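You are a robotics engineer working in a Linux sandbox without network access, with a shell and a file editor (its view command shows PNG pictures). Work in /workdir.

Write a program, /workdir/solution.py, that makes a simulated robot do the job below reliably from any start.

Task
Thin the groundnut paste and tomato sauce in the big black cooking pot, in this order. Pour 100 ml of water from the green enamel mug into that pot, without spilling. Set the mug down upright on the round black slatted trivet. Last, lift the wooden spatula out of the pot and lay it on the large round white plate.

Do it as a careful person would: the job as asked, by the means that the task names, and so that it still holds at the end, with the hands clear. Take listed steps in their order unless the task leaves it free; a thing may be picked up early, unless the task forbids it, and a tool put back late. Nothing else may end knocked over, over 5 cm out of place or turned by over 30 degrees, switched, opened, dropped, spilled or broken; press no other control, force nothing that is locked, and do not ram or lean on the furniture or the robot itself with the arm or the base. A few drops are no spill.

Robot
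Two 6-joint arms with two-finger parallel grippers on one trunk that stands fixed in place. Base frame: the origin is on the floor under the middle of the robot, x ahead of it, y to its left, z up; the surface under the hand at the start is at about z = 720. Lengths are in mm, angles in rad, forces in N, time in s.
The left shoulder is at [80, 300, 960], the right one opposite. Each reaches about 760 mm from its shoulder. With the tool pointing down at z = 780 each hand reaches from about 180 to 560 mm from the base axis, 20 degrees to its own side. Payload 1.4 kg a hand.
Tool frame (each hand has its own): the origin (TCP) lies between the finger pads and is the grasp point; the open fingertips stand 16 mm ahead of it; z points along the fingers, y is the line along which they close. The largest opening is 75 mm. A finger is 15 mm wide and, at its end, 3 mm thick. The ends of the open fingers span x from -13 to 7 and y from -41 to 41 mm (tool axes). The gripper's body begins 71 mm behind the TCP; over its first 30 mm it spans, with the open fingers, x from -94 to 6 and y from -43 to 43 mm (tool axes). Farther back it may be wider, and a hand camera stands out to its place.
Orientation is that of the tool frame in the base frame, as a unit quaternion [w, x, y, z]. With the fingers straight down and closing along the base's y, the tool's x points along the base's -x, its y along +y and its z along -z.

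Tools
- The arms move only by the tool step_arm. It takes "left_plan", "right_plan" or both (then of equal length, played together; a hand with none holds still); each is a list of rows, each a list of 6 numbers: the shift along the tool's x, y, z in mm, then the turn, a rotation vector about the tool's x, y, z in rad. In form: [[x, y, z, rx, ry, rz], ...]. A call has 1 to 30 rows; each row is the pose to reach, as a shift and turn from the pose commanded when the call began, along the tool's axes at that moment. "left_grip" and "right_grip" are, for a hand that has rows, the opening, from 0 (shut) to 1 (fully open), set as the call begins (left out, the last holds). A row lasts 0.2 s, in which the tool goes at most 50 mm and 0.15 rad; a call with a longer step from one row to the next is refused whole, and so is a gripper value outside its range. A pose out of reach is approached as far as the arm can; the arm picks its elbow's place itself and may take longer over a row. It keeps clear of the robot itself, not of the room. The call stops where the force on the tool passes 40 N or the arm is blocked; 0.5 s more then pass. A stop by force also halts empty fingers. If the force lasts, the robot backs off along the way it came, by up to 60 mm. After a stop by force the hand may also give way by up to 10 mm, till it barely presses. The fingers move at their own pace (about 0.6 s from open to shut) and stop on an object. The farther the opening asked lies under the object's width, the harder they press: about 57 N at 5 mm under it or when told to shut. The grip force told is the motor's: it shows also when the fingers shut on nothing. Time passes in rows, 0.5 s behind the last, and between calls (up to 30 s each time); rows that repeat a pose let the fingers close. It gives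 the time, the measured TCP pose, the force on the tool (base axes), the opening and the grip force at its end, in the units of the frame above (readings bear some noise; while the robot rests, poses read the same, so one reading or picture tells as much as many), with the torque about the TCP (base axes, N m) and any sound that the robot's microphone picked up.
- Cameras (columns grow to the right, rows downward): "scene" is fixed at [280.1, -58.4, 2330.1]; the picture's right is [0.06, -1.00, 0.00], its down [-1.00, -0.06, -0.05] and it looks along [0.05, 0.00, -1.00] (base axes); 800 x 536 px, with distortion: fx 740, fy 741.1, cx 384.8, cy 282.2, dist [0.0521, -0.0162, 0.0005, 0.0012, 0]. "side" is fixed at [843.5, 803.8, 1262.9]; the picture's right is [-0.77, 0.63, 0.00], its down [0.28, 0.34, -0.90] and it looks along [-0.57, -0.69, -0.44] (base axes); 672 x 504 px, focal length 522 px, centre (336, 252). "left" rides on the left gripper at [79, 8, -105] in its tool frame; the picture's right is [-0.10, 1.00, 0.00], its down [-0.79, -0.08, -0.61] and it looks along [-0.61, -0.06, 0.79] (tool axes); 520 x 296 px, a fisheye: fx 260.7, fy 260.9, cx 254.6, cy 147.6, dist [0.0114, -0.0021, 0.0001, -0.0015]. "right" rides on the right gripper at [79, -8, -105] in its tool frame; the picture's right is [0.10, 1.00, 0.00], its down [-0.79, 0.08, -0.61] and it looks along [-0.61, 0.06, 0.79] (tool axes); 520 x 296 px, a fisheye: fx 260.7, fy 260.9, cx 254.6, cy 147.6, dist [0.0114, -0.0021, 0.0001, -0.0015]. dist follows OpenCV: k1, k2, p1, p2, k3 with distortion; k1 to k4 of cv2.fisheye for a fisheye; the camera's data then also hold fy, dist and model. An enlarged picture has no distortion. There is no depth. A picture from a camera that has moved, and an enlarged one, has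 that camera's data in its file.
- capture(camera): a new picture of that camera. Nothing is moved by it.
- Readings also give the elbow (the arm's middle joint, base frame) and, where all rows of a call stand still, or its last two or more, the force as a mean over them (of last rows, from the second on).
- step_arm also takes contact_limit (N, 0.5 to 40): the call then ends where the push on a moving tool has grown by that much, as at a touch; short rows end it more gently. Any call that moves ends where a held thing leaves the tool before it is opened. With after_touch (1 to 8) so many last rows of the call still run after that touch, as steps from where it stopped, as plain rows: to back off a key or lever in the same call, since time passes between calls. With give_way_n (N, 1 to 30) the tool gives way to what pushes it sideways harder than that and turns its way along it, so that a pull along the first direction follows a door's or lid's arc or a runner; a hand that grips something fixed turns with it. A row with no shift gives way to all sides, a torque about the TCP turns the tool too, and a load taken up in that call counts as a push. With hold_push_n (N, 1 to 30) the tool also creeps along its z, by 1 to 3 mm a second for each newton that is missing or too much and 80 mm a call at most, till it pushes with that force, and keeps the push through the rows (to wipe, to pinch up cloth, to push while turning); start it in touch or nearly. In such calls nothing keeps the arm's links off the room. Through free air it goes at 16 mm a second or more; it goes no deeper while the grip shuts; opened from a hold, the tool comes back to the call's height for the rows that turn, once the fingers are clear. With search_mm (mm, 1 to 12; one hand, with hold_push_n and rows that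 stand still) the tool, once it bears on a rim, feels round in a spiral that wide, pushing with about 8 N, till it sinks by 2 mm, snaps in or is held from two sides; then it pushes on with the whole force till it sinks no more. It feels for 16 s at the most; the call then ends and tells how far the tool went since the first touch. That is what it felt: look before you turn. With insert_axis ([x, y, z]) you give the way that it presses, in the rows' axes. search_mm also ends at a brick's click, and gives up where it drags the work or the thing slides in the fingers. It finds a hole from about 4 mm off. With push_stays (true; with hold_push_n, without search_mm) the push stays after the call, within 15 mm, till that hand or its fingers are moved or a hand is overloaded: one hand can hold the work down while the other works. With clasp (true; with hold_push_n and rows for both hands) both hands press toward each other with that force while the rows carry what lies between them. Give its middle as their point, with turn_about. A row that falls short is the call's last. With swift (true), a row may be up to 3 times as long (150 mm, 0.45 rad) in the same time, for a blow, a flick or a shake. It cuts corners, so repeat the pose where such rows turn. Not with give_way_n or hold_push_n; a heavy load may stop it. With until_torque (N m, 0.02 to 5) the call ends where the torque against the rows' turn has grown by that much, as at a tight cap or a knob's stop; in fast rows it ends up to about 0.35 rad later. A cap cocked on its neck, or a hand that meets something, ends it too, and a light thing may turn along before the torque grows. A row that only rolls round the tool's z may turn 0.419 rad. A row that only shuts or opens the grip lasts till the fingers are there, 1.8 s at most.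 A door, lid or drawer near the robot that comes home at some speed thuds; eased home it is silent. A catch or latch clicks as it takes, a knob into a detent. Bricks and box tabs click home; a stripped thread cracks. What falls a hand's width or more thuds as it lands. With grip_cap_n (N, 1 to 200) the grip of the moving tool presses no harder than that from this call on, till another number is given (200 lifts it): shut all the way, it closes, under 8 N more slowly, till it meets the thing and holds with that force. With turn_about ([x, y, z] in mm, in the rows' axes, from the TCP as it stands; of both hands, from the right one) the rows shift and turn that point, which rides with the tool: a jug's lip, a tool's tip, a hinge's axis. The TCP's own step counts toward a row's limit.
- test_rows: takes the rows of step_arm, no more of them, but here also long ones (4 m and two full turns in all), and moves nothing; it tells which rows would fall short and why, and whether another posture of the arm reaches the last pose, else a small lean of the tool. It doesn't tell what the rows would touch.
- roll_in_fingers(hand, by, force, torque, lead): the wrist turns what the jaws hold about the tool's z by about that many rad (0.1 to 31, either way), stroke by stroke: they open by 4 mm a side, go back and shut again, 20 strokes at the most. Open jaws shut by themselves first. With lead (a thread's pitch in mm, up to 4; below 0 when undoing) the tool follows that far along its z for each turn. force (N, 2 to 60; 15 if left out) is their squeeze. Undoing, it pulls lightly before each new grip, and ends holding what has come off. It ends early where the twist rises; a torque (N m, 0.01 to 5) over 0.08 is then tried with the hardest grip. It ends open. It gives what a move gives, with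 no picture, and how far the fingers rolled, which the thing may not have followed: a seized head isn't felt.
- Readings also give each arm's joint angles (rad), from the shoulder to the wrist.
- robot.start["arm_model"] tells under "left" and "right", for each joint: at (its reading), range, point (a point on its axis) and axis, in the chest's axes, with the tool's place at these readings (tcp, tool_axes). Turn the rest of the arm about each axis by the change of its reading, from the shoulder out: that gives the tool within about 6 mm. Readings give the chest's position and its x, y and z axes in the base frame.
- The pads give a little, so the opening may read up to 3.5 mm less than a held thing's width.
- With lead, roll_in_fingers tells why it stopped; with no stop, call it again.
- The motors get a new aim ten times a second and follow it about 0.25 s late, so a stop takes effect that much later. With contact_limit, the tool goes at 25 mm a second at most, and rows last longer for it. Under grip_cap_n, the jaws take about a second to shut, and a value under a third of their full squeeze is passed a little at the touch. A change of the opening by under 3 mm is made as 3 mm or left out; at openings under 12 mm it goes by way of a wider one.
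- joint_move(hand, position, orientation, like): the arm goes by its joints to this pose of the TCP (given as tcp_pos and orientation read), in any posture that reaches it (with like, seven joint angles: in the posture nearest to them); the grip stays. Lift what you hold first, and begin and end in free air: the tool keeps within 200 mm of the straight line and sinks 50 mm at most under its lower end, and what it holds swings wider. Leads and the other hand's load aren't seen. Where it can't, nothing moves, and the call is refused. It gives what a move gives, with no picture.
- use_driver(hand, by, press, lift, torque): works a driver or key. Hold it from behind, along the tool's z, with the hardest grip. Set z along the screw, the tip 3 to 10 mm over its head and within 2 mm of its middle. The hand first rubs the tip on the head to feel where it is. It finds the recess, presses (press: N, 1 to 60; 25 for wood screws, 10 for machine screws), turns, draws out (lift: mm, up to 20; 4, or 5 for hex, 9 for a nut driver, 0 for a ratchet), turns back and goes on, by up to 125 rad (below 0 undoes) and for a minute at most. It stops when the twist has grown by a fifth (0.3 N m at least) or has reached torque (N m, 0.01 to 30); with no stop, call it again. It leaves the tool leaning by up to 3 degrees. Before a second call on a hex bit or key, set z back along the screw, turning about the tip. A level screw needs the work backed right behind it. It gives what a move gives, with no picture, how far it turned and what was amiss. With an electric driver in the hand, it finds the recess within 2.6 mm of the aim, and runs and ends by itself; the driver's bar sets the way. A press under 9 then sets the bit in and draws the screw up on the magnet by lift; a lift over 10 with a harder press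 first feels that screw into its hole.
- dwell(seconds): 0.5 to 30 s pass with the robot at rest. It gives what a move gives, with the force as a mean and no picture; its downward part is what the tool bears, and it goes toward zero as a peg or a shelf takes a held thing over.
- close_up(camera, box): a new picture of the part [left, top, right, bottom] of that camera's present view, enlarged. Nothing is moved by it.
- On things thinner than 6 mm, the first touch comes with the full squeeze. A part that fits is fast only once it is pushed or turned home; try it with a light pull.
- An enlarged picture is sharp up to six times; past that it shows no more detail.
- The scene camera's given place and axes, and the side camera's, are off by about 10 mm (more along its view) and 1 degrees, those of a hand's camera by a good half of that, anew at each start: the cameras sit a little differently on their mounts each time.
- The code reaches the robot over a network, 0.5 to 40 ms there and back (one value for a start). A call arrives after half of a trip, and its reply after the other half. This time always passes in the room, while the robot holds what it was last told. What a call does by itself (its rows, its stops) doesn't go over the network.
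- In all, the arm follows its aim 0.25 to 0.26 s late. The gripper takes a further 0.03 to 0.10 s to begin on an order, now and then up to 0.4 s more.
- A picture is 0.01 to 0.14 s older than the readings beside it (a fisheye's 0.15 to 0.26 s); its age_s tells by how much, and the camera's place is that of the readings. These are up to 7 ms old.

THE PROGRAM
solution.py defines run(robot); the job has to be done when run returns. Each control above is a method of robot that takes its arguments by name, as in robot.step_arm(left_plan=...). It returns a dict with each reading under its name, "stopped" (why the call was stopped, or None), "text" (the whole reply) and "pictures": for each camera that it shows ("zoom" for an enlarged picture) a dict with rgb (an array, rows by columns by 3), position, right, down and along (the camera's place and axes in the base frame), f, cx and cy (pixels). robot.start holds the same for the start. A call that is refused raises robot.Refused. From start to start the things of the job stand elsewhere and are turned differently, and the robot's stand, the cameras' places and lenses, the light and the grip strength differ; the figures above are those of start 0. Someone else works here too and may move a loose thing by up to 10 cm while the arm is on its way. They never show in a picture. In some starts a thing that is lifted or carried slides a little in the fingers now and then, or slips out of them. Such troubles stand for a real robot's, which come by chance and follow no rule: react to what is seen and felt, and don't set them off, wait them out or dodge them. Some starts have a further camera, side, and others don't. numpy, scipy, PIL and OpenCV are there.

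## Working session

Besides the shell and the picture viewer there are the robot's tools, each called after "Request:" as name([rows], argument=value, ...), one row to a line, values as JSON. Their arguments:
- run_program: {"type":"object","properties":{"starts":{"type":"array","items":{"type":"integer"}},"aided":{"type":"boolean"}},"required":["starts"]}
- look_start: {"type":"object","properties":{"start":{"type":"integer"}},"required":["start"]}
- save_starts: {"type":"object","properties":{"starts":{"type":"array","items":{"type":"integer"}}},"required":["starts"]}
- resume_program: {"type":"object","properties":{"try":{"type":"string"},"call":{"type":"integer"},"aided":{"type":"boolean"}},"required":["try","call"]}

Start 0 reads:
t: 0.0
left_tcp_pos: [393.9, 298.1, 889.9]
left_orientation: [-0.007, 0.003, 1.0, -0.005]
left_wrist_force: [-0.2, 0.3, 0.5]
left_wrist_torque: [-0.02, 0.01, 0.0]
left_opening: 75.0
left_grip_force: 0.1
left_joint angles: [0.002, 0.463, 0.0, 1.616, 1.077, 1.562, -0.003]
left_elbow: [198.0, 300.1, 1196.1]
right_tcp_pos: [396.5, -299.5, 884.5]
right_orientation: [-0.001, -0.001, 1.0, 0.005]
right_wrist_force: [0.2, -0.9, -0.1]
right_wrist_torque: [-0.01, 0.0, 0.04]
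right_opening: 75.0
right_grip_force: 0.1
right_joint angles: [-0.003, 0.466, 0.0, 1.63, 1.045, 1.562, -0.005]
right_elbow: [199.1, -300.1, 1196.0]
chest position: [0.0, -0.2, 960.1]
chest axes: [[1.0, 0.0, 0.0], [0.0, 1.0, 0.0], [0.0, 0.0, 1.0]]
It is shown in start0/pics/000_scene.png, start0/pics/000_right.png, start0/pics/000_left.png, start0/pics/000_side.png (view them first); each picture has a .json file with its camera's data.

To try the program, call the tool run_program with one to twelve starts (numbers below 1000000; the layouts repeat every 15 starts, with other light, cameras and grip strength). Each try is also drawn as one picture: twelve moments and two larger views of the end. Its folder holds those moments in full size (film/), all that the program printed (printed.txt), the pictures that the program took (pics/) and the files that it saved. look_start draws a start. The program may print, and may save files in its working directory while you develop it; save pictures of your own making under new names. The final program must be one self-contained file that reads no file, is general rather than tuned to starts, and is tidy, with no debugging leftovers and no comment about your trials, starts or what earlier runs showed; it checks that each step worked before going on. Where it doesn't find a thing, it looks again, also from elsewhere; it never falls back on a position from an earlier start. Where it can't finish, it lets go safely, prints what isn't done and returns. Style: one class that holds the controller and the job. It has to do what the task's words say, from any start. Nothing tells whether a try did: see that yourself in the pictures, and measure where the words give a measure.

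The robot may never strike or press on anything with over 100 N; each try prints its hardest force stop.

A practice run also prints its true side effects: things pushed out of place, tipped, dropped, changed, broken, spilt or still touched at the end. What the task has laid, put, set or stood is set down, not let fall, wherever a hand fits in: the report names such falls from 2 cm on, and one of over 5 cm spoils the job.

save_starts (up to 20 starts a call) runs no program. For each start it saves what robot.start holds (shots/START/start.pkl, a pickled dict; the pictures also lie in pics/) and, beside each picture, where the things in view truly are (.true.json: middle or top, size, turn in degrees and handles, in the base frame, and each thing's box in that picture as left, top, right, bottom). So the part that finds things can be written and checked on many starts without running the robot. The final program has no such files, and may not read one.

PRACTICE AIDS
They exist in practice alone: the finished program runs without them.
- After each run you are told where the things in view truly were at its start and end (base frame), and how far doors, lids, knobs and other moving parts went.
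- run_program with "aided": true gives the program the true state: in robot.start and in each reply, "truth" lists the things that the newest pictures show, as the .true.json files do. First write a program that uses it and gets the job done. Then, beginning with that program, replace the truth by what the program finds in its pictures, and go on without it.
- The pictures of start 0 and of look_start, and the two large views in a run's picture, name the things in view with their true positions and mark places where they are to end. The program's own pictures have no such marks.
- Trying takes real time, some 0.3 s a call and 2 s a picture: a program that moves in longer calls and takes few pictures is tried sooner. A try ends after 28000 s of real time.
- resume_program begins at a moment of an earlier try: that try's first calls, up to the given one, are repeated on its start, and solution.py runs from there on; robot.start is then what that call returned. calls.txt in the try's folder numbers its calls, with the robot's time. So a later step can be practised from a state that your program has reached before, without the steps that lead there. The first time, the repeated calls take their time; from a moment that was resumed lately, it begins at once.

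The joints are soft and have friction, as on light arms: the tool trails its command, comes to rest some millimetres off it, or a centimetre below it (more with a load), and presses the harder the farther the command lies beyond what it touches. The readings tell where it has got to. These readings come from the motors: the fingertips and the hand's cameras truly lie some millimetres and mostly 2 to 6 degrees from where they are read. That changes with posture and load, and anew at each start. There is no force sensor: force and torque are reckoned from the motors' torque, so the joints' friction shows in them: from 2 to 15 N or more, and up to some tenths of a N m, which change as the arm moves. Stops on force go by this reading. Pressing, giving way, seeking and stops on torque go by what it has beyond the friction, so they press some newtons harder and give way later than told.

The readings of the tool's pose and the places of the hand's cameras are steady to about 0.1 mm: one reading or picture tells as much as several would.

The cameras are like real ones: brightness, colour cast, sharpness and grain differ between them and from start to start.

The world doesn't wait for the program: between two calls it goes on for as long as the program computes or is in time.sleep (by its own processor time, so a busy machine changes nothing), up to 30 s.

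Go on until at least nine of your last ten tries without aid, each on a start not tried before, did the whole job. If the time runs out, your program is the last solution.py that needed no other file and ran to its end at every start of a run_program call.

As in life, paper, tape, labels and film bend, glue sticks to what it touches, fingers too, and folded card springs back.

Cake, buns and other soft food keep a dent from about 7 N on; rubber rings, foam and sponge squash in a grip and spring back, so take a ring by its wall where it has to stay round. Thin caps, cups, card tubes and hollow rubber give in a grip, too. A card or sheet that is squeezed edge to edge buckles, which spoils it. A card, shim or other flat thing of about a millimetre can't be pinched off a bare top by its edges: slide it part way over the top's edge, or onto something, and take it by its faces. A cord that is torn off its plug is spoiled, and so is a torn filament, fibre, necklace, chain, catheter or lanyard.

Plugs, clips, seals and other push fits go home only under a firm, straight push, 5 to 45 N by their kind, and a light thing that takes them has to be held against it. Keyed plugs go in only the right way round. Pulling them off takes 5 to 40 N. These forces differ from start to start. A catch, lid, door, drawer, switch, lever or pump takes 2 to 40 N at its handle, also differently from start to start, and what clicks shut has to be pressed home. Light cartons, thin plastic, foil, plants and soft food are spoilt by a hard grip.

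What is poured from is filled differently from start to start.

```bash
cd /workdir; ls -laR . | head -50; cat start0/pics/*.json | head -150; nproc; python3 -V; pip list 2>/dev/null
```

```text
.:
total 16
drwxr-xr-x  4 agent agent 4096 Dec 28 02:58 .
drwxr-xr-x 22 root  root  4096 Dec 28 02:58 ..
drwxr-xr-x  2 agent agent 4096 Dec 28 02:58 pics
drwxr-xr-x  3 agent agent 4096 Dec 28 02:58 start0

./pics:
total 8
drwxr-xr-x 2 agent agent 4096 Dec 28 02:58 .
drwxr-xr-x 4 agent agent 4096 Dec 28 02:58 ..

./start0:
total 12
drwxr-xr-x 3 agent agent 4096 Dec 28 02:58 .
drwxr-xr-x 4 agent agent 4096 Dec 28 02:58 ..
drwxr-xr-x 2 agent agent 4096 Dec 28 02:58 pics

./start0/pics:
total 1708
drwxr-xr-x 2 agent agent   4096 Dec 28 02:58 .
drwxr-xr-x 3 agent agent   4096 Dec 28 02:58 ..
-rw-r--r-- 1 agent agent    274 Jan  1  1970 000_left.json
-rw-r--r-- 1 agent agent 232279 Jan  1  1970 000_left.png
-rw-r--r-- 1 agent agent    272 Jan  1  1970 000_right.json
-rw-r--r-- 1 agent agent 226426 Jan  1  1970 000_right.png
-rw-r--r-- 1 agent agent    271 Jan  1  1970 000_scene.json
-rw-r--r-- 1 agent agent 640840 Jan  1  1970 000_scene.png
-rw-r--r-- 1 agent agent    195 Jan  1  1970 000_side.json
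-rw-r--r-- 1 agent agent 615731 Jan  1  1970 000_side.png
{"position": [314.6, 307.5, 996.8], "right": [0.1038, 0.9946, -0.0095], "down": [0.7956, -0.0772, 0.6009], "along": [0.5968, -0.0699, -0.7993], "f": 260.7, "cx": 254.6, "cy": 147.6, "fy": 260.9, "dist": [0.0114, -0.0021, 0.0001, -0.0015], "model": "fisheye", "age_s": 0.212}{"position": [317.7, -309.2, 988.7], "right": [-0.0997, 0.9949, 0.0096], "down": [0.7884, 0.0731, 0.6108], "along": [0.607, 0.0684, -0.7917], "f": 260.7, "cx": 254.6, "cy": 147.6, "fy": 260.9, "dist": [0.0114, -0.0021, 0.0001, -0.0015], "model": "fisheye", "age_s": 0.216}{"position": [280.1, -58.4, 2330.1], "right": [0.0562, -0.9984, 0.0], "down": [-0.997, -0.0562, -0.054], "along": [0.0539, 0.003, -0.9985], "f": 740.0, "cx": 384.8, "cy": 282.2, "fy": 741.1, "dist": [0.0521, -0.0162, 0.0005, 0.0012, 0], "model": "radial", "age_s": 0.068}{"position": [843.5, 803.8, 1262.9], "right": [-0.7733, 0.634, 0.0], "down": [0.2818, 0.3437, -0.8958], "along": [-0.5679, -0.6928, -0.4444], "f": 522.1, "cx": 336.0, "cy": 252.0, "age_s": 0.093}2
Python 3.13.15
```

View /workdir/start0/pics/000_scene.png

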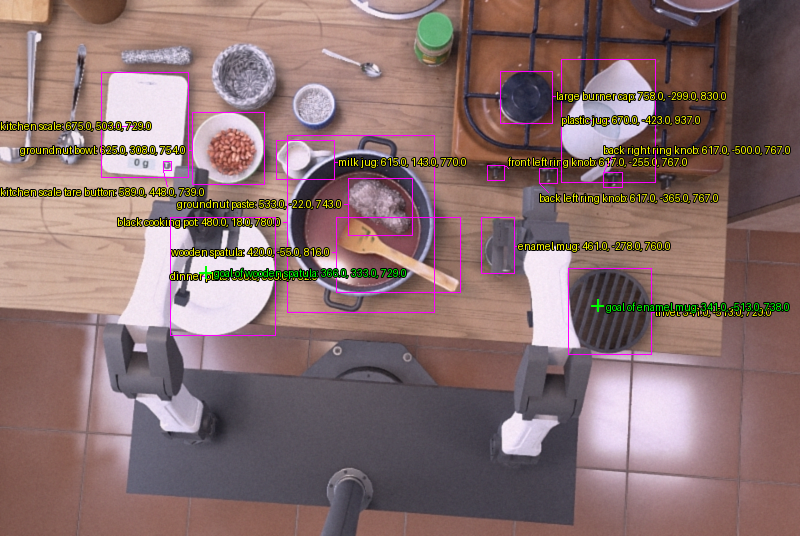

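View /workdir/start0/pics/000_side.png

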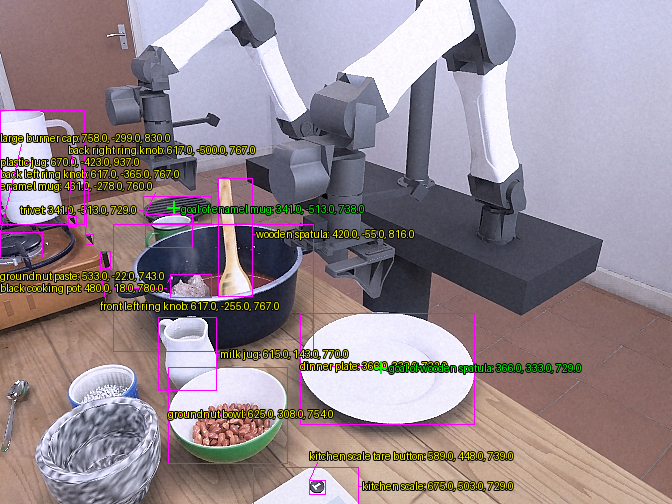

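View /workdir/start0/pics/000_left.png

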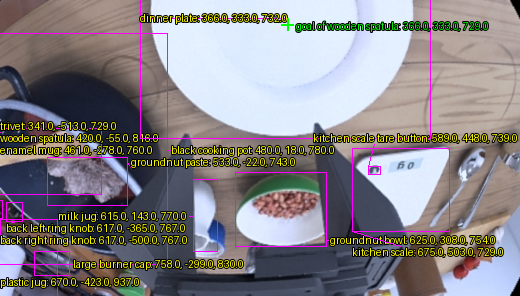

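View /workdir/start0/pics/000_right.png

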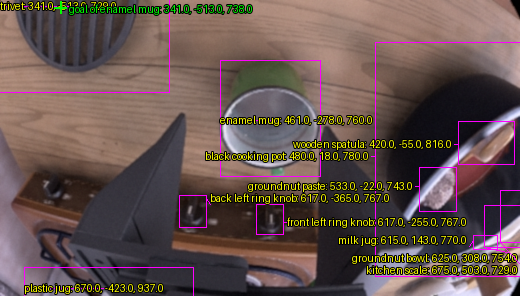

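Request:
save_starts(starts=[0,1,2,3,4,5,6,7,8,9,10,11,12,13,14,15,16,17,18,19])

```text
shots/0: start.pkl, pics/000_scene.true.json, pics/000_right.true.json, pics/000_left.true.json, pics/000_side.true.json
shots/1: start.pkl, pics/000_scene.true.json, pics/000_right.true.json, pics/000_left.true.json, pics/000_side.true.json
shots/2: start.pkl, pics/000_scene.true.json, pics/000_right.true.json, pics/000_left.true.json, pics/000_side.true.json
shots/3: start.pkl, pics/000_scene.true.json, pics/000_right.true.json, pics/000_left.true.json, pics/000_side.true.json
shots/4: start.pkl, pics/000_scene.true.json, pics/000_right.true.json, pics/000_left.true.json, pics/000_side.true.json
shots/5: start.pkl, pics/000_scene.true.json, pics/000_right.true.json, pics/000_left.true.json, pics/000_side.true.json
shots/6: start.pkl, pics/000_scene.true.json, pics/000_right.true.json, pics/000_left.true.json, pics/000_side.true.json
shots/7: start.pkl, pics/000_scene.true.json, pics/000_right.true.json, pics/000_left.true.json, pics/000_side.true.json
shots/8: start.pkl, pics/000_scene.true.json, pics/000_right.true.json, pics/000_left.true.json, pics/000_side.true.json
shots/9: start.pkl, pics/000_scene.true.json, pics/000_right.true.json, pics/000_left.true.json, pics/000_side.true.json
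shots/10: start.pkl, pics/000_scene.true.json, pics/000_right.true.json, pics/000_left.true.json, pics/000_side.true.json
shots/11: start.pkl, pics/000_scene.true.json, pics/000_right.true.json, pics/000_left.true.json, pics/000_side.true.json
shots/12: start.pkl, pics/000_scene.true.json, pics/000_right.true.json, pics/000_left.true.json, pics/000_side.true.json
shots/13: start.pkl, pics/000_scene.true.json, pics/000_right.true.json, pics/000_left.true.json, pics/000_side.true.json
shots/14: start.pkl, pics/000_scene.true.json, pics/000_right.true.json, pics/000_left.true.json, pics/000_side.true.json
shots/15: start.pkl, pics/000_scene.true.json, pics/000_right.true.json, pics/000_left.true.json, pics/000_side.true.json
shots/16: start.pkl, pics/000_scene.true.json, pics/000_right.true.json, pics/000_left.true.json, pics/000_side.true.json
shots/17: start.pkl, pics/000_scene.true.json, pics/000_right.true.json, pics/000_left.true.json, pics/000_side.true.json
shots/18: start.pkl, pics/000_scene.true.json, pics/000_right.true.json, pics/000_left.true.json, pics/000_side.true.json
shots/19: start.pkl, pics/000_scene.true.json, pics/000_right.true.json, pics/000_left.true.json, pics/000_side.true.json
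```

```bash
cd /workdir; ls -R shots/0; cat shots/0/pics/000_scene.true.json; echo; python3 -c "
import pickle
s=pickle.load(open('shots/0/start.pkl','rb'))
for k,v in s.items():
    if k=='pictures':
        for c,p in v.items(): print(c,{a:(b if a!='rgb' else b.shape) for a,b in p.items()})
    else: print(k,':',v)
"; python3 -c "import cv2,scipy,numpy,PIL;print(cv2.__version__,scipy.__version__,numpy.__version__,PIL.__version__)"; python3 -c "import matplotlib"; free -g
```

```text
shots/0:
pics
start.pkl

shots/0/pics:
000_left.json
000_left.png
000_left.true.json
000_right.json
000_right.png
000_right.true.json
000_scene.json
000_scene.png
000_scene.true.json
000_side.json
000_side.png
000_side.true.json
{"time_s": 0.0, "things": [{"name": "enamel mug", "centre": [461.0, -278.0, 760.0], "size": [118.0, 86.0, 80.0], "yaw": 17.0, "tilt": 0, "foot_top_z": [720.0, 800.0], "handles": [[516.0, -261.0, 771.0]], "box": [481, 217, 514, 273]}, {"name": "black cooking pot", "centre": [480.0, 18.0, 780.0], "size": [362.0, 286.0, 120.0], "yaw": 180.0, "tilt": 0, "foot_top_z": [720.0, 840.0], "box": [287, 135, 434, 312]}, {"name": "trivet", "top": [341.0, -513.0, 738.0], "size": [122.0, 122.0], "yaw": -13.0}, {"name": "wooden spatula", "centre": [420.0, -55.0, 816.0], "size": [330.0, 67.0, 8.0], "yaw": 64.0, "tilt": 34, "foot_top_z": [721.0, 911.0], "box": [336, 217, 460, 292]}, {"name": "dinner plate", "centre": [366.0, 333.0, 732.0], "size": [270.0, 266.0, 25.0], "yaw": -87.0, "tilt": 0, "foot_top_z": [720.0, 745.0], "box": [170, 217, 275, 335]}, {"name": "front left ring knob", "centre": [617.0, -255.0, 767.0], "handles": [[609.0, -255.0, 767.0]], "moves": "turns", "axis": [-1.0, 0.0, 0.0], "pivot": [628.0, -255.0, 767.0], "now": 0.0, "shut_open": [0.0, 160.0], "box": [487,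 165, 504, 180]}, {"name": "back left ring knob", "centre": [617.0, -365.0, 767.0], "handles": [[609.0, -365.0, 767.0]], "moves": "turns", "axis": [-1.0, 0.0, 0.0], "pivot": [628.0, -365.0, 767.0], "now": 0.0, "shut_open": [0.0, 160.0], "box": [539, 168, 557, 183]}, {"name": "trivet", "centre": [341.0, -513.0, 729.0], "size": [180.0, 180.0, 18.0], "yaw": -13.0, "tilt": 0, "foot_top_z": [720.0, 738.0], "box": [568, 268, 651, 354]}, {"name": "groundnut bowl", "centre": [625.0, 308.0, 754.0], "size": [150.0, 148.0, 68.0], "yaw": 180.0, "tilt": 0, "foot_top_z": [720.0, 788.0], "box": [192, 112, 264, 184]}, {"name": "kitchen scale tare button", "centre": [589.0, 448.0, 739.0], "handles": [[589.0, 448.0, 741.0]], "moves": "slides", "axis": [0.0, 0.0, -1.0], "now": -0.0, "shut_open": [0.0, 2.0], "box": [163, 161, 171, 170]}, {"name": "milk jug", "centre": [615.0, 143.0, 770.0], "size": [115.0, 75.0, 100.0], "yaw": -80.0, "tilt": 0, "foot_top_z": [720.0, 820.0], "handles": [[624.0, 91.0, 784.0]], "box": [276, 140, 334, 179]}, {"name": "plastic jug", "centre": [670.0, -423.0, 937.0], "size": [192.0, 124.0, 212.0], "yaw": -4.0, "tilt": 0, "foot_top_z": [831.0, 1043.0], "box": [561, 59, 655, 182]}, {"name": "back right ring knob", "centre": [617.0, -500.0, 767.0], "handles": [[609.0, -500.0, 767.0]], "moves": "turns", "axis": [-1.0, 0.0, 0.0], "pivot": [628.0, -500.0, 767.0], "now": 0.0, "shut_open": [0.0, 160.0], "box": [603, 172, 622, 187]}, {"name": "groundnut paste", "centre": [533.0, -22.0, 743.0], "corners": [[509.0, -81.0, 739.0], [589.0, 11.0, 740.0], [539.0, 48.0, 737.0], [477.0, -63.0, 741.0]], "top_z": 778.0, "box": [348, 178, 412, 235]}, {"name": "large burner cap", "centre": [758.0, -299.0, 830.0], "size": [104.0, 104.0, 11.0], "yaw": -180.0, "tilt": 0, "foot_top_z": [825.0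, 836.0], "box": [500, 71, 552, 123]}, {"name": "kitchen scale", "centre": [675.0, 503.0, 729.0], "size": [170.0, 220.0, 18.0], "yaw": -90.0, "tilt": 0, "foot_top_z": [720.0, 738.0], "box": [101, 72, 188, 177]}]}
stopped : None
text : t: 0.0
left_tcp_pos: [393.9, 298.1, 889.9]
left_orientation: [-0.007, 0.003, 1.0, -0.005]
left_wrist_force: [-0.2, 0.3, 0.5]
left_wrist_torque: [-0.02, 0.01, 0.0]
left_opening: 75.0
left_grip_force: 0.1
left_joint angles: [0.002, 0.463, 0.0, 1.616, 1.077, 1.562, -0.003]
left_elbow: [198.0, 300.1, 1196.1]
right_tcp_pos: [396.5, -299.5, 884.5]
right_orientation: [-0.001, -0.001, 1.0, 0.005]
right_wrist_force: [0.2, -0.9, -0.1]
right_wrist_torque: [-0.01, 0.0, 0.04]
right_opening: 75.0
right_grip_force: 0.1
right_joint angles: [-0.003, 0.466, 0.0, 1.63, 1.045, 1.562, -0.005]
right_elbow: [199.1, -300.1, 1196.0]
chest position: [0.0, -0.2, 960.1]
chest axes: [[1.0, 0.0, 0.0], [0.0, 1.0, 0.0], [0.0, 0.0, 1.0]]
t : 0.0
left_tcp_pos : [393.9, 298.1, 889.9]
left_orientation : [-0.007, 0.003, 1.0, -0.005]
left_wrist_force : [-0.2, 0.3, 0.5]
left_wrist_torque : [-0.02, 0.01, 0.0]
left_opening : 75.0
left_grip_force : 0.1
left_joint angles : [0.002, 0.463, 0.0, 1.616, 1.077, 1.562, -0.003]
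left_elbow : [198.0, 300.1, 1196.1]
right_tcp_pos : [396.5, -299.5, 884.5]
right_orientation : [-0.001, -0.001, 1.0, 0.005]
right_wrist_force : [0.2, -0.9, -0.1]
right_wrist_torque : [-0.01, 0.0, 0.04]
right_opening : 75.0
right_grip_force : 0.1
right_joint angles : [-0.003, 0.466, 0.0, 1.63, 1.045, 1.562, -0.005]
right_elbow : [199.1, -300.1, 1196.0]
chest position : [0.0, -0.2, 960.1]
chest axes : [[1.0, 0.0, 0.0], [0.0, 1.0, 0.0], [0.0, 0.0, 1.0]]
scene {'position': array([ 280.1,  -58.4, 2330.1]), 'right': array([ 0.0562, -0.9984,  0.    ]), 'down': array([-0.997 , -0.0562, -0.054 ]), 'along': array([ 0.0539,  0.003 , -0.9985]), 'f': 740.0, 'cx': 384.8, 'cy': 282.2, 'fy': 741.1, 'dist': array([ 0.0521, -0.0162,  0.0005,  0.0012,  0.    ]), 'model': 'radial', 'age_s': 0.068, 'rgb': (536, 800, 3)}
right {'position': array([ 317.7, -309.2,  988.7]), 'right': array([-0.0997,  0.9949,  0.0096]), 'down': array([0.7884, 0.0731, 0.6108]), 'along': array([ 0.607 ,  0.0684, -0.7917]), 'f': 260.7, 'cx': 254.6, 'cy': 147.6, 'fy': 260.9, 'dist': array([ 0.0114, -0.0021,  0.0001, -0.0015]), 'model': 'fisheye', 'age_s': 0.216, 'rgb': (296, 520, 3)}
left {'position': array([314.6, 307.5, 996.8]), 'right': array([ 0.1038,  0.9946, -0.0095]), 'down': array([ 0.7956, -0.0772,  0.6009]), 'along': array([ 0.5968, -0.0699, -0.7993]), 'f': 260.7, 'cx': 254.6, 'cy': 147.6, 'fy': 260.9, 'dist': array([ 0.0114, -0.0021,  0.0001, -0.0015]), 'model': 'fisheye', 'age_s': 0.212, 'rgb': (296, 520, 3)}
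side {'position': array([ 843.5,  803.8, 1262.9]), 'right': array([-0.7733,  0.634 ,  0.    ]), 'down': array([ 0.2818,  0.3437, -0.8958]), 'along': array([-0.5679, -0.6928, -0.4444]), 'f': 522.1, 'cx': 336.0, 'cy': 252.0, 'age_s': 0.093, 'rgb': (504, 672, 3)}
arm_model : {'left': {'at': [0.00244, 0.46216, 0.0, 1.61635, 1.07652, 1.56294, -0.00401], 'range': [[-2.58309, 3.01942], [-1.53589, 2.05949], [0.0, 0.0], [0.03491, 3.05433], [-1.53589, 1.53589], [0.03491, 3.10669], [-2.05949, 2.05949]], 'point': [[60.0, 300.0, -40.9], [80.0, 299.9, 0.0], [80.0, 299.9, 0.0], [197.7, 299.6, 236.3], [441.0, 299.1, 169.7], [479.5, 299.0, 95.1], [439.5, 298.8, 60.4]], 'axis': [[0.0, 0.0, -1.0], [0.0024, 1.0, 0.0], [0.0, 0.0, 0.0], [0.0024, 1.0, 0.0], [0.0024, 1.0, 0.0], [0.9999, -0.0024, -0.0134], [0.0134, 0.0079, 0.9999]], 'slides': [False, False, False, False, False, False, False], 'tcp': [393.8, 298.1, -70.0], 'tool_axes': [[-0.9999, 0.0064, 0.0133], [0.0063, 0.9999, -0.008], [-0.0134, -0.0079, -0.9999]]}, 'right': {'at': [-0.00297, 0.46635, 0.0, 1.63049, 1.04615, 1.56137, -0.00541], 'range': [[-2.58309, 3.01942], [-1.53589, 2.05949], [0.0, 0.0], [0.03491, 3.05433], [-1.53589, 1.53589], [0.03491, 3.10669], [-2.05949, 2.05949]], 'point': [[60.0, -300.0, -40.9], [80.0, -300.0, 0.0], [80.0, -300.0, 0.0], [198.7, -300.4, 235.8], [440.7, -301.1, 164.7], [480.1, -301.2, 90.7], [440.6, -300.8, 55.4]], 'axis': [[0.0, 0.0, 1.0], [0.0029, 1.0, 0.0], [0.0, 0.0, 0.0], [0.0029, 1.0, 0.0], [0.0029, 1.0, 0.0], [-1.0, 0.0029, 0.0013], [-0.0013, 0.0094, -1.0]], 'slides': [False, False, False, False, False, False, False], 'tcp': [396.4, -299.7, -75.5], 'tool_axes': [[-1.0, -0.0025, 0.0012], [-0.0025, 1.0, 0.0094], [-0.0013, 0.0094, -1.0]]}}
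4.12.0 1.16.1 2.3.5 12.3.0
               total        used        free      shared  buff/cache   available
Mem:               3           0           3           0           0           3
Swap:              0           0           0Traceback (most recent call last):
  File "<string>", line 1, in <module>
    import matplotlib
ModuleNotFoundError: No module named 'matplotlib'
```

```bash
cd /workdir; mkdir -p dev view; cat > dev/summ.py <<'E'
import json,pickle,sys,glob
import numpy as np, cv2
for s in range(20):
    st=pickle.load(open(f'shots/{s}/start.pkl','rb'))
    th={}
    for f in glob.glob(f'shots/{s}/pics/*.true.json'):
        for t in json.load(open(f))['things']:
            if 'centre' in t: th[t['name']]=t
    print('==',s,list(st['pictures']),st['left_tcp_pos'],st['right_tcp_pos'],st['chest position'], st['pictures']['scene']['position'], st['pictures']['scene']['rgb'].shape,st['pictures']['scene']['f'])
    for n in ['enamel mug','black cooking pot','trivet','wooden spatula','dinner plate']:
        t=th.get(n)
        print('   ',n,t and (t['centre'],t['size'],t['yaw'],t['tilt'],t['foot_top_z'],t.get('handles')))
    print('    other',[(n,t['centre']) for n,t in th.items() if n not in ['enamel mug','black cooking pot','trivet','wooden spatula','dinner plate'] and 'knob' not in n and 'button' not in n and 'burner' not in n])
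E
python3 dev/summ.py
python3 -c "
import cv2,numpy as np
for k in range(4):
    ims=[cv2.imread(f'shots/{s}/pics/000_scene.png') for s in range(k*4,k*4+4)]
    ims=[cv2.resize(i,(800,536)) for i in ims]
    cv2.imwrite(f'view/sc{k}.png',np.vstack([np.hstack(ims[:2]),np.hstack(ims[2:])]))
"
```

```text
== 0 ['scene', 'right', 'left', 'side'] [393.9, 298.1, 889.9] [396.5, -299.5, 884.5] [0.0, -0.2, 960.1] [ 280.1  -58.4 2330.1] (536, 800, 3) 740.0
    enamel mug ([461.0, -278.0, 760.0], [118.0, 86.0, 80.0], 17.0, 0, [720.0, 800.0], [[516.0, -261.0, 771.0]])
    black cooking pot ([480.0, 18.0, 780.0], [362.0, 286.0, 120.0], 180.0, 0, [720.0, 840.0], None)
    trivet ([341.0, -513.0, 729.0], [180.0, 180.0, 18.0], -13.0, 0, [720.0, 738.0], None)
    wooden spatula ([420.0, -55.0, 816.0], [330.0, 67.0, 8.0], 64.0, 34, [721.0, 911.0], None)
    dinner plate ([366.0, 333.0, 732.0], [270.0, 266.0, 25.0], -87.0, 0, [720.0, 745.0], None)
    other [('groundnut bowl', [625.0, 308.0, 754.0]), ('milk jug', [615.0, 143.0, 770.0]), ('plastic jug', [670.0, -423.0, 937.0]), ('groundnut paste', [533.0, -22.0, 743.0]), ('kitchen scale', [675.0, 503.0, 729.0])]
== 1 ['scene', 'right', 'left', 'side'] [392.8, 300.6, 891.5] [397.5, -299.9, 884.3] [0.1, 0.0, 959.8] [ 251.9  302.3 1951. ] (536, 800, 3) 465.5
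    enamel mug ([414.0, -266.0, 760.0], [118.0, 86.0, 80.0], 174.0, 0, [720.0, 800.0], [[358.0, -261.0, 771.0]])
    black cooking pot ([480.0, 101.0, 780.0], [362.0, 286.0, 120.0], 180.0, 0, [720.0, 840.0], None)
    trivet ([352.0, -481.0, 729.0], [180.0, 180.0, 18.0], -27.0, 0, [720.0, 738.0], None)
    wooden spatula ([420.0, 28.0, 816.0], [330.0, 67.0, 8.0], 64.0, 34, [721.0, 911.0], None)
    dinner plate ([410.0, 401.0, 732.0], [270.0, 266.0, 25.0], 180.0, 0, [720.0, 745.0], None)
    other [('milk jug', [615.0, 226.0, 770.0]), ('groundnut bowl', [625.0, 391.0, 754.0]), ('plastic jug', [670.0, -423.0, 937.0]), ('groundnut paste', [533.0, 61.0, 743.0]), ('left table drawer', [484.0, 483.0, 616.0])]
== 2 ['scene', 'right', 'left', 'side'] [398.5, 299.2, 884.9] [395.3, -300.0, 884.1] [-0.0, 0.1, 960.0] [ -61.5  391.8 2213.2] (536, 800, 3) 740.0
    enamel mug ([429.0, -110.0, 760.0], [118.0, 86.0, 80.0], -170.0, 0, [720.0, 800.0], [[373.0, -120.0, 771.0]])
    black cooking pot ([480.0, 187.0, 780.0], [362.0, 286.0, 120.0], 180.0, 0, [720.0, 840.0], None)
    trivet ([380.0, -336.0, 729.0], [180.0, 180.0, 18.0], 15.0, 0, [720.0, 738.0], None)
    wooden spatula ([420.0, 114.0, 816.0], [330.0, 67.0, 8.0], 64.0, 34, [721.0, 911.0], None)
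    dinner plate ([410.0, 487.0, 732.0], [270.0, 266.0, 25.0], 180.0, 0, [720.0, 745.0], None)
    other [('groundnut paste', [533.0, 147.0, 743.0]), ('milk jug', [615.0, 312.0, 770.0]), ('plastic jug', [670.0, -323.0, 937.0]), ('groundnut bowl', [625.0, 477.0, 754.0]), ('right table drawer', [484.0, 130.0, 616.0]), ('salt dish', [735.0, 307.0, 743.0])]
== 3 ['scene', 'right', 'left', 'side'] [398.2, 300.0, 886.1] [396.7, -302.7, 884.8] [-0.0, -0.0, 959.8] [ 684.1  148.9 1954.4] (536, 800, 3) 612.9
    enamel mug ([405.0, -264.0, 760.0], [118.0, 86.0, 80.0], -180.0, 0, [720.0, 800.0], [[348.0, -264.0, 771.0]])
    black cooking pot ([430.0, 16.0, 780.0], [362.0, 286.0, 120.0], 180.0, 0, [720.0, 840.0], None)
    trivet ([460.0, -508.0, 729.0], [180.0, 180.0, 18.0], 109.0, 0, [720.0, 738.0], None)
    wooden spatula ([370.0, -57.0, 816.0], [330.0, 67.0, 8.0], 64.0, 34, [721.0, 911.0], None)
    dinner plate ([336.0, 423.0, 732.0], [270.0, 266.0, 25.0], 89.0, 0, [720.0, 745.0], None)
    other [('groundnut bowl', [575.0, 306.0, 754.0]), ('milk jug', [565.0, 141.0, 770.0]), ('plastic jug', [620.0, -423.0, 937.0]), ('groundnut paste', [483.0, -24.0, 743.0]), ('kitchen scale', [625.0, 501.0, 729.0])]
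== 4 ['scene', 'right', 'left', 'side'] [397.0, 300.2, 885.5] [396.1, -300.5, 884.4] [-0.1, -0.1, 960.1] [ 329.2  248.3 1940.8] (536, 800, 3) 534.5
    enamel mug ([450.0, -129.0, 760.0], [118.0, 86.0, 80.0], -172.0, 0, [720.0, 800.0], [[394.0, -137.0, 771.0]])
    black cooking pot ([480.0, 148.0, 780.0], [362.0, 286.0, 120.0], 180.0, 0, [720.0, 840.0], None)
    trivet ([369.0, -327.0, 729.0], [180.0, 180.0, 18.0], 15.0, 0, [720.0, 738.0], None)
    wooden spatula ([420.0, 75.0, 816.0], [330.0, 67.0, 8.0], 64.0, 34, [721.0, 911.0], None)
    dinner plate ([410.0, 448.0, 732.0], [270.0, 266.0, 25.0], 180.0, 0, [720.0, 745.0], None)
    other [('milk jug', [615.0, 273.0, 770.0]), ('groundnut paste', [533.0, 108.0, 743.0]), ('plastic jug', [670.0, -373.0, 937.0]), ('groundnut bowl', [625.0, 438.0, 754.0])]
== 5 ['scene', 'right', 'left', 'side'] [397.0, 297.7, 885.9] [398.4, -299.8, 884.3] [-0.1, 0.0, 960.1] [ 870.5    5.5 2246.4] (536, 800, 3) 740.0
    enamel mug ([344.0, -189.0, 760.0], [118.0, 86.0, 80.0], 56.0, 0, [720.0, 800.0], [[377.0, -142.0, 771.0]])
    black cooking pot ([430.0, 136.0, 780.0], [362.0, 286.0, 120.0], 180.0, 0, [720.0, 840.0], None)
    trivet ([462.0, -429.0, 729.0], [180.0, 180.0, 18.0], -52.0, 0, [720.0, 738.0], None)
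    wooden spatula ([370.0, 63.0, 816.0], [330.0, 67.0, 8.0], 64.0, 34, [721.0, 911.0], None)
    dinner plate ([360.0, 436.0, 732.0], [270.0, 266.0, 25.0], 180.0, 0, [720.0, 745.0], None)
    other [('milk jug', [565.0, 261.0, 770.0]), ('plastic jug', [620.0, -373.0, 937.0]), ('groundnut bowl', [575.0, 426.0, 754.0]), ('groundnut paste', [483.0, 96.0, 743.0]), ('salt dish', [685.0, 256.0, 743.0])]
== 6 ['scene', 'right', 'left', 'side'] [396.9, 302.1, 885.8] [398.4, -299.6, 884.7] [-0.0, 0.0, 960.0] [ 306.7  -86.4 2001.8] (536, 800, 3) 631.0
    enamel mug ([545.0, -276.0, 760.0], [118.0, 86.0, 80.0], 157.0, 0, [720.0, 800.0], [[493.0, -254.0, 771.0]])
    black cooking pot ([530.0, 18.0, 780.0], [362.0, 286.0, 120.0], 180.0, 0, [720.0, 840.0], None)
    trivet ([439.0, -518.0, 729.0], [180.0, 180.0, 18.0], -45.0, 0, [720.0, 738.0], None)
    wooden spatula ([470.0, -55.0, 816.0], [330.0, 67.0, 8.0], 64.0, 34, [721.0, 911.0], None)
    dinner plate ([415.0, 375.0, 732.0], [270.0, 266.0, 25.0], 5.0, 0, [720.0, 745.0], None)
    other [('groundnut bowl', [675.0, 308.0, 754.0]), ('milk jug', [665.0, 143.0, 770.0]), ('plastic jug', [720.0, -423.0, 937.0]), ('groundnut paste', [583.0, -22.0, 743.0]), ('kitchen scale', [725.0, 503.0, 729.0])]
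== 7 ['scene', 'right', 'left', 'side'] [397.7, 299.6, 885.3] [397.4, -299.5, 884.6] [0.1, 0.0, 960.0] [ 830.4  -14.7 1912.3] (536, 800, 3) 698.9
    enamel mug ([623.0, -237.0, 760.0], [118.0, 86.0, 80.0], -88.0, 0, [720.0, 800.0], [[624.0, -294.0, 771.0]])
    black cooking pot ([530.0, 38.0, 780.0], [362.0, 286.0, 120.0], 180.0, 0, [720.0, 840.0], None)
    trivet ([512.0, -491.0, 729.0], [180.0, 180.0, 18.0], 99.0, 0, [720.0, 738.0], None)
    wooden spatula ([470.0, -35.0, 816.0], [330.0, 67.0, 8.0], 64.0, 34, [721.0, 911.0], None)
    dinner plate ([434.0, 353.0, 732.0], [270.0, 266.0, 25.0], 173.0, 0, [720.0, 745.0], None)
    other [('groundnut bowl', [675.0, 328.0, 754.0]), ('milk jug', [665.0, 163.0, 770.0]), ('plastic jug', [720.0, -423.0, 937.0]), ('groundnut paste', [583.0, -2.0, 743.0]), ('kitchen scale', [725.0, 523.0, 729.0])]
== 8 ['scene', 'right', 'left', 'side'] [397.6, 299.5, 885.2] [398.0, -299.8, 884.3] [0.0, 0.1, 959.8] [ 104.6  231.3 2271.3] (536, 800, 3) 740.0
    enamel mug ([575.0, -176.0, 760.0], [118.0, 86.0, 80.0], 174.0, 0, [720.0, 800.0], [[519.0, -170.0, 771.0]])
    black cooking pot ([489.0, 110.0, 780.0], [362.0, 286.0, 120.0], 180.0, 0, [720.0, 840.0], None)
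    trivet ([408.0, -400.0, 729.0], [180.0, 180.0, 18.0], 45.0, 0, [720.0, 738.0], None)
    wooden spatula ([429.0, 37.0, 816.0], [330.0, 67.0, 8.0], 64.0, 34, [721.0, 911.0], None)
    dinner plate ([419.0, 410.0, 732.0], [270.0, 266.0, 25.0], 180.0, 0, [720.0, 745.0], None)
    other [('milk jug', [624.0, 235.0, 770.0]), ('groundnut bowl', [634.0, 400.0, 754.0]), ('groundnut paste', [542.0, 70.0, 743.0]), ('plastic jug', [720.0, -373.0, 937.0]), ('salt dish', [744.0, 230.0, 743.0])]
== 9 ['scene', 'right', 'left', 'side'] [398.3, 301.3, 885.6] [393.3, -299.5, 884.1] [-0.1, 0.2, 960.0] [ 415.   363.3 1977. ] (536, 800, 3) 449.7
    enamel mug ([455.0, -144.0, 760.0], [118.0, 86.0, 80.0], -180.0, 0, [720.0, 800.0], [[398.0, -144.0, 771.0]])
    black cooking pot ([480.0, 136.0, 780.0], [362.0, 286.0, 120.0], 180.0, 0, [720.0, 840.0], None)
    trivet ([516.0, -340.0, 729.0], [180.0, 180.0, 18.0], -142.0, 0, [720.0, 738.0], None)
    wooden spatula ([420.0, 63.0, 816.0], [330.0, 67.0, 8.0], 64.0, 34, [721.0, 911.0], None)
    dinner plate ([380.0, 538.0, 732.0], [270.0, 266.0, 25.0], -4.0, 0, [720.0, 745.0], None)
    other [('milk jug', [615.0, 260.0, 770.0]), ('groundnut paste', [533.0, 96.0, 743.0]), ('plastic jug', [670.0, -323.0, 937.0]), ('groundnut bowl', [625.0, 426.0, 754.0]), ('salt dish', [735.0, 256.0, 743.0])]
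== 10 ['scene', 'right', 'left', 'side'] [398.7, 299.8, 885.5] [397.1, -302.7, 884.3] [-0.0, 0.1, 959.9] [ 301.4  419.5 1932.1] (536, 800, 3) 545.1
    enamel mug ([357.0, -239.0, 760.0], [118.0, 86.0, 80.0], 114.0, 0, [720.0, 800.0], [[334.0, -187.0, 771.0]])
    black cooking pot ([480.0, 114.0, 780.0], [362.0, 286.0, 120.0], 180.0, 0, [720.0, 840.0], None)
    trivet ([395.0, -436.0, 729.0], [180.0, 180.0, 18.0], 77.0, 0, [720.0, 738.0], None)
    wooden spatula ([420.0, 41.0, 816.0], [330.0, 67.0, 8.0], 64.0, 34, [721.0, 911.0], None)
    dinner plate ([378.0, 451.0, 732.0], [270.0, 266.0, 25.0], 95.0, 0, [720.0, 745.0], None)
    other [('milk jug', [615.0, 239.0, 770.0]), ('groundnut bowl', [625.0, 404.0, 754.0]), ('groundnut paste', [533.0, 74.0, 743.0]), ('plastic jug', [670.0, -423.0, 937.0]), ('salt dish', [735.0, 234.0, 743.0])]
== 11 ['scene', 'right', 'left', 'side'] [397.4, 297.3, 885.0] [397.1, -299.5, 884.2] [-0.0, -0.0, 960.0] [ 354.5  191.1 1977.6] (536, 800, 3) 635.0
    enamel mug ([472.0, -85.0, 760.0], [118.0, 86.0, 80.0], 168.0, 0, [720.0, 800.0], [[417.0, -74.0, 771.0]])
    black cooking pot ([480.0, 204.0, 780.0], [362.0, 286.0, 120.0], 180.0, 0, [720.0, 840.0], None)
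    trivet ([409.0, -335.0, 729.0], [180.0, 180.0, 18.0], -30.0, 0, [720.0, 738.0], None)
    wooden spatula ([420.0, 131.0, 816.0], [330.0, 67.0, 8.0], 64.0, 34, [721.0, 911.0], None)
    dinner plate ([410.0, 504.0, 732.0], [270.0, 266.0, 25.0], 180.0, 0, [720.0, 745.0], None)
    other [('groundnut paste', [533.0, 164.0, 743.0]), ('milk jug', [615.0, 329.0, 770.0]), ('plastic jug', [670.0, -323.0, 937.0]), ('groundnut bowl', [625.0, 494.0, 754.0]), ('salt dish', [735.0, 324.0, 743.0])]
== 12 ['scene', 'right', 'left', 'side'] [397.2, 301.2, 886.7] [393.7, -300.7, 884.4] [-0.1, -0.1, 959.9] [ 400.5  384.5 1907.8] (536, 800, 3) 456.9
    enamel mug ([396.0, -180.0, 760.0], [118.0, 86.0, 80.0], -176.0, 0, [720.0, 800.0], [[339.0, -184.0, 771.0]])
    black cooking pot ([480.0, 121.0, 780.0], [362.0, 286.0, 120.0], 180.0, 0, [720.0, 840.0], None)
    trivet ([515.0, -385.0, 729.0], [180.0, 180.0, 18.0], 100.0, 0, [720.0, 738.0], None)
    wooden spatula ([420.0, 48.0, 816.0], [330.0, 67.0, 8.0], 64.0, 34, [721.0, 911.0], None)
    dinner plate ([379.0, 429.0, 732.0], [270.0, 266.0, 25.0], -90.0, 0, [720.0, 745.0], None)
    other [('milk jug', [615.0, 246.0, 770.0]), ('plastic jug', [670.0, -323.0, 937.0]), ('groundnut bowl', [625.0, 411.0, 754.0]), ('groundnut paste', [533.0, 81.0, 743.0]), ('salt dish', [735.0, 241.0, 743.0])]
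== 13 ['scene', 'right', 'left', 'side'] [398.0, 301.4, 885.7] [397.3, -302.9, 884.8] [-0.1, 0.1, 960.0] [ 761.9 -100.2 2254.2] (536, 800, 3) 740.0
    enamel mug ([533.0, -251.0, 760.0], [118.0, 86.0, 80.0], 9.0, 0, [720.0, 800.0], [[589.0, -242.0, 771.0]])
    black cooking pot ([480.0, 35.0, 780.0], [362.0, 286.0, 120.0], 180.0, 0, [720.0, 840.0], None)
    trivet ([461.0, -438.0, 729.0], [180.0, 180.0, 18.0], -61.0, 0, [720.0, 738.0], None)
    wooden spatula ([420.0, -38.0, 816.0], [330.0, 67.0, 8.0], 64.0, 34, [721.0, 911.0], None)
    dinner plate ([410.0, 335.0, 732.0], [270.0, 266.0, 25.0], 180.0, 0, [720.0, 745.0], None)
    other [('groundnut bowl', [625.0, 325.0, 754.0]), ('milk jug', [615.0, 160.0, 770.0]), ('plastic jug', [670.0, -423.0, 937.0]), ('groundnut paste', [533.0, -5.0, 743.0]), ('kitchen scale', [675.0, 520.0, 729.0])]
== 14 ['scene', 'right', 'left', 'side'] [395.8, 300.1, 886.6] [396.8, -300.2, 884.3] [0.2, 0.1, 959.7] [ 336.   329.9 1942.1] (536, 800, 3) 526.2
    enamel mug ([542.0, -158.0, 760.0], [118.0, 86.0, 80.0], -173.0, 0, [720.0, 800.0], [[486.0, -164.0, 771.0]])
    black cooking pot ([480.0, 118.0, 780.0], [362.0, 286.0, 120.0], 180.0, 0, [720.0, 840.0], None)
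    trivet ([441.0, -353.0, 729.0], [180.0, 180.0, 18.0], -58.0, 0, [720.0, 738.0], None)
    wooden spatula ([420.0, 45.0, 816.0], [330.0, 67.0, 8.0], 64.0, 34, [721.0, 911.0], None)
    dinner plate ([376.0, 463.0, 732.0], [270.0, 266.0, 25.0], 3.0, 0, [720.0, 745.0], None)
    other [('milk jug', [615.0, 243.0, 770.0]), ('plastic jug', [670.0, -323.0, 937.0]), ('groundnut bowl', [625.0, 408.0, 754.0]), ('groundnut paste', [533.0, 78.0, 743.0]), ('salt dish', [735.0, 238.0, 743.0])]
== 15 ['scene', 'right', 'left', 'side'] [393.5, 299.8, 889.9] [396.8, -302.7, 884.6] [-0.1, -0.1, 960.0] [ 201.5 -119.3 2320.7] (536, 800, 3) 603.4
    enamel mug ([461.0, -278.0, 760.0], [118.0, 86.0, 80.0], 17.0, 0, [720.0, 800.0], [[516.0, -261.0, 771.0]])
    black cooking pot ([480.0, 18.0, 780.0], [362.0, 286.0, 120.0], 180.0, 0, [720.0, 840.0], None)
    trivet ([341.0, -513.0, 729.0], [180.0, 180.0, 18.0], -13.0, 0, [720.0, 738.0], None)
    wooden spatula ([420.0, -55.0, 816.0], [330.0, 67.0, 8.0], 64.0, 34, [721.0, 911.0], None)
    dinner plate ([366.0, 333.0, 732.0], [270.0, 266.0, 25.0], -87.0, 0, [720.0, 745.0], None)
    other [('groundnut bowl', [625.0, 308.0, 754.0]), ('milk jug', [615.0, 143.0, 770.0]), ('plastic jug', [670.0, -423.0, 937.0]), ('groundnut paste', [533.0, -22.0, 743.0]), ('kitchen scale', [675.0, 503.0, 729.0])]
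== 16 ['scene', 'right', 'left', 'side'] [392.7, 302.7, 890.8] [397.0, -302.3, 884.6] [-0.1, -0.0, 959.9] [ 438.2 -126.  2001.3] (536, 800, 3) 682.4
    enamel mug ([414.0, -266.0, 760.0], [118.0, 86.0, 80.0], 174.0, 0, [720.0, 800.0], [[358.0, -261.0, 771.0]])
    black cooking pot ([480.0, 101.0, 780.0], [362.0, 286.0, 120.0], 180.0, 0, [720.0, 840.0], None)
    trivet ([352.0, -481.0, 729.0], [180.0, 180.0, 18.0], -27.0, 0, [720.0, 738.0], None)
    wooden spatula ([420.0, 28.0, 816.0], [330.0, 67.0, 8.0], 64.0, 34, [721.0, 911.0], None)
    dinner plate ([410.0, 401.0, 732.0], [270.0, 266.0, 25.0], 180.0, 0, [720.0, 745.0], None)
    other [('milk jug', [615.0, 226.0, 770.0]), ('groundnut bowl', [625.0, 391.0, 754.0]), ('plastic jug', [670.0, -423.0, 937.0]), ('groundnut paste', [533.0, 61.0, 743.0]), ('salt dish', [735.0, 221.0, 743.0])]
== 17 ['scene', 'right', 'left', 'side'] [398.5, 296.8, 885.3] [396.7, -300.4, 884.6] [0.1, -0.1, 960.0] [ 420.8  392.4 1933.2] (536, 800, 3) 529.0
    enamel mug ([429.0, -110.0, 760.0], [118.0, 86.0, 80.0], -170.0, 0, [720.0, 800.0], [[373.0, -120.0, 771.0]])
    black cooking pot ([480.0, 187.0, 780.0], [362.0, 286.0, 120.0], 180.0, 0, [720.0, 840.0], None)
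    trivet ([380.0, -336.0, 729.0], [180.0, 180.0, 18.0], 15.0, 0, [720.0, 738.0], None)
    wooden spatula ([420.0, 114.0, 816.0], [330.0, 67.0, 8.0], 64.0, 34, [721.0, 911.0], None)
    dinner plate ([410.0, 487.0, 732.0], [270.0, 266.0, 25.0], 180.0, 0, [720.0, 745.0], None)
    other [('groundnut paste', [533.0, 147.0, 743.0]), ('milk jug', [615.0, 312.0, 770.0]), ('plastic jug', [670.0, -323.0, 937.0]), ('groundnut bowl', [625.0, 477.0, 754.0]), ('salt dish', [735.0, 307.0, 743.0])]
== 18 ['scene', 'right', 'left', 'side'] [398.4, 302.6, 886.3] [397.1, -299.8, 884.5] [-0.0, 0.1, 959.9] [ 515.8  288.7 2328.8] (536, 800, 3) 722.0
    enamel mug ([405.0, -264.0, 760.0], [118.0, 86.0, 80.0], -180.0, 0, [720.0, 800.0], [[348.0, -264.0, 771.0]])
    black cooking pot ([430.0, 16.0, 780.0], [362.0, 286.0, 120.0], 180.0, 0, [720.0, 840.0], None)
    trivet ([460.0, -508.0, 729.0], [180.0, 180.0, 18.0], 109.0, 0, [720.0, 738.0], None)
    wooden spatula ([370.0, -57.0, 816.0], [330.0, 67.0, 8.0], 64.0, 34, [721.0, 911.0], None)
    dinner plate ([336.0, 423.0, 732.0], [270.0, 266.0, 25.0], 89.0, 0, [720.0, 745.0], None)
    other [('groundnut bowl', [575.0, 306.0, 754.0]), ('milk jug', [565.0, 141.0, 770.0]), ('plastic jug', [620.0, -423.0, 937.0]), ('groundnut paste', [483.0, -24.0, 743.0]), ('kitchen scale', [625.0, 501.0, 729.0])]
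== 19 ['scene', 'right', 'left', 'side'] [397.0, 300.8, 885.2] [396.7, -300.0, 884.2] [0.1, -0.1, 960.1] [ 271.6  446.2 2251.8] (536, 800, 3) 739.8
    enamel mug ([450.0, -129.0, 760.0], [118.0, 86.0, 80.0], -172.0, 0, [720.0, 800.0], [[394.0, -137.0, 771.0]])
    black cooking pot ([480.0, 148.0, 780.0], [362.0, 286.0, 120.0], 180.0, 0, [720.0, 840.0], None)
    trivet ([369.0, -327.0, 729.0], [180.0, 180.0, 18.0], 15.0, 0, [720.0, 738.0], None)
    wooden spatula ([420.0, 75.0, 816.0], [330.0, 67.0, 8.0], 64.0, 34, [721.0, 911.0], None)
    dinner plate ([410.0, 448.0, 732.0], [270.0, 266.0, 25.0], 180.0, 0, [720.0, 745.0], None)
    other [('milk jug', [615.0, 273.0, 770.0]), ('groundnut paste', [533.0, 108.0, 743.0]), ('plastic jug', [670.0, -373.0, 937.0]), ('groundnut bowl', [625.0, 438.0, 754.0]), ('right table drawer', [484.0, 80.0, 616.0])]
```

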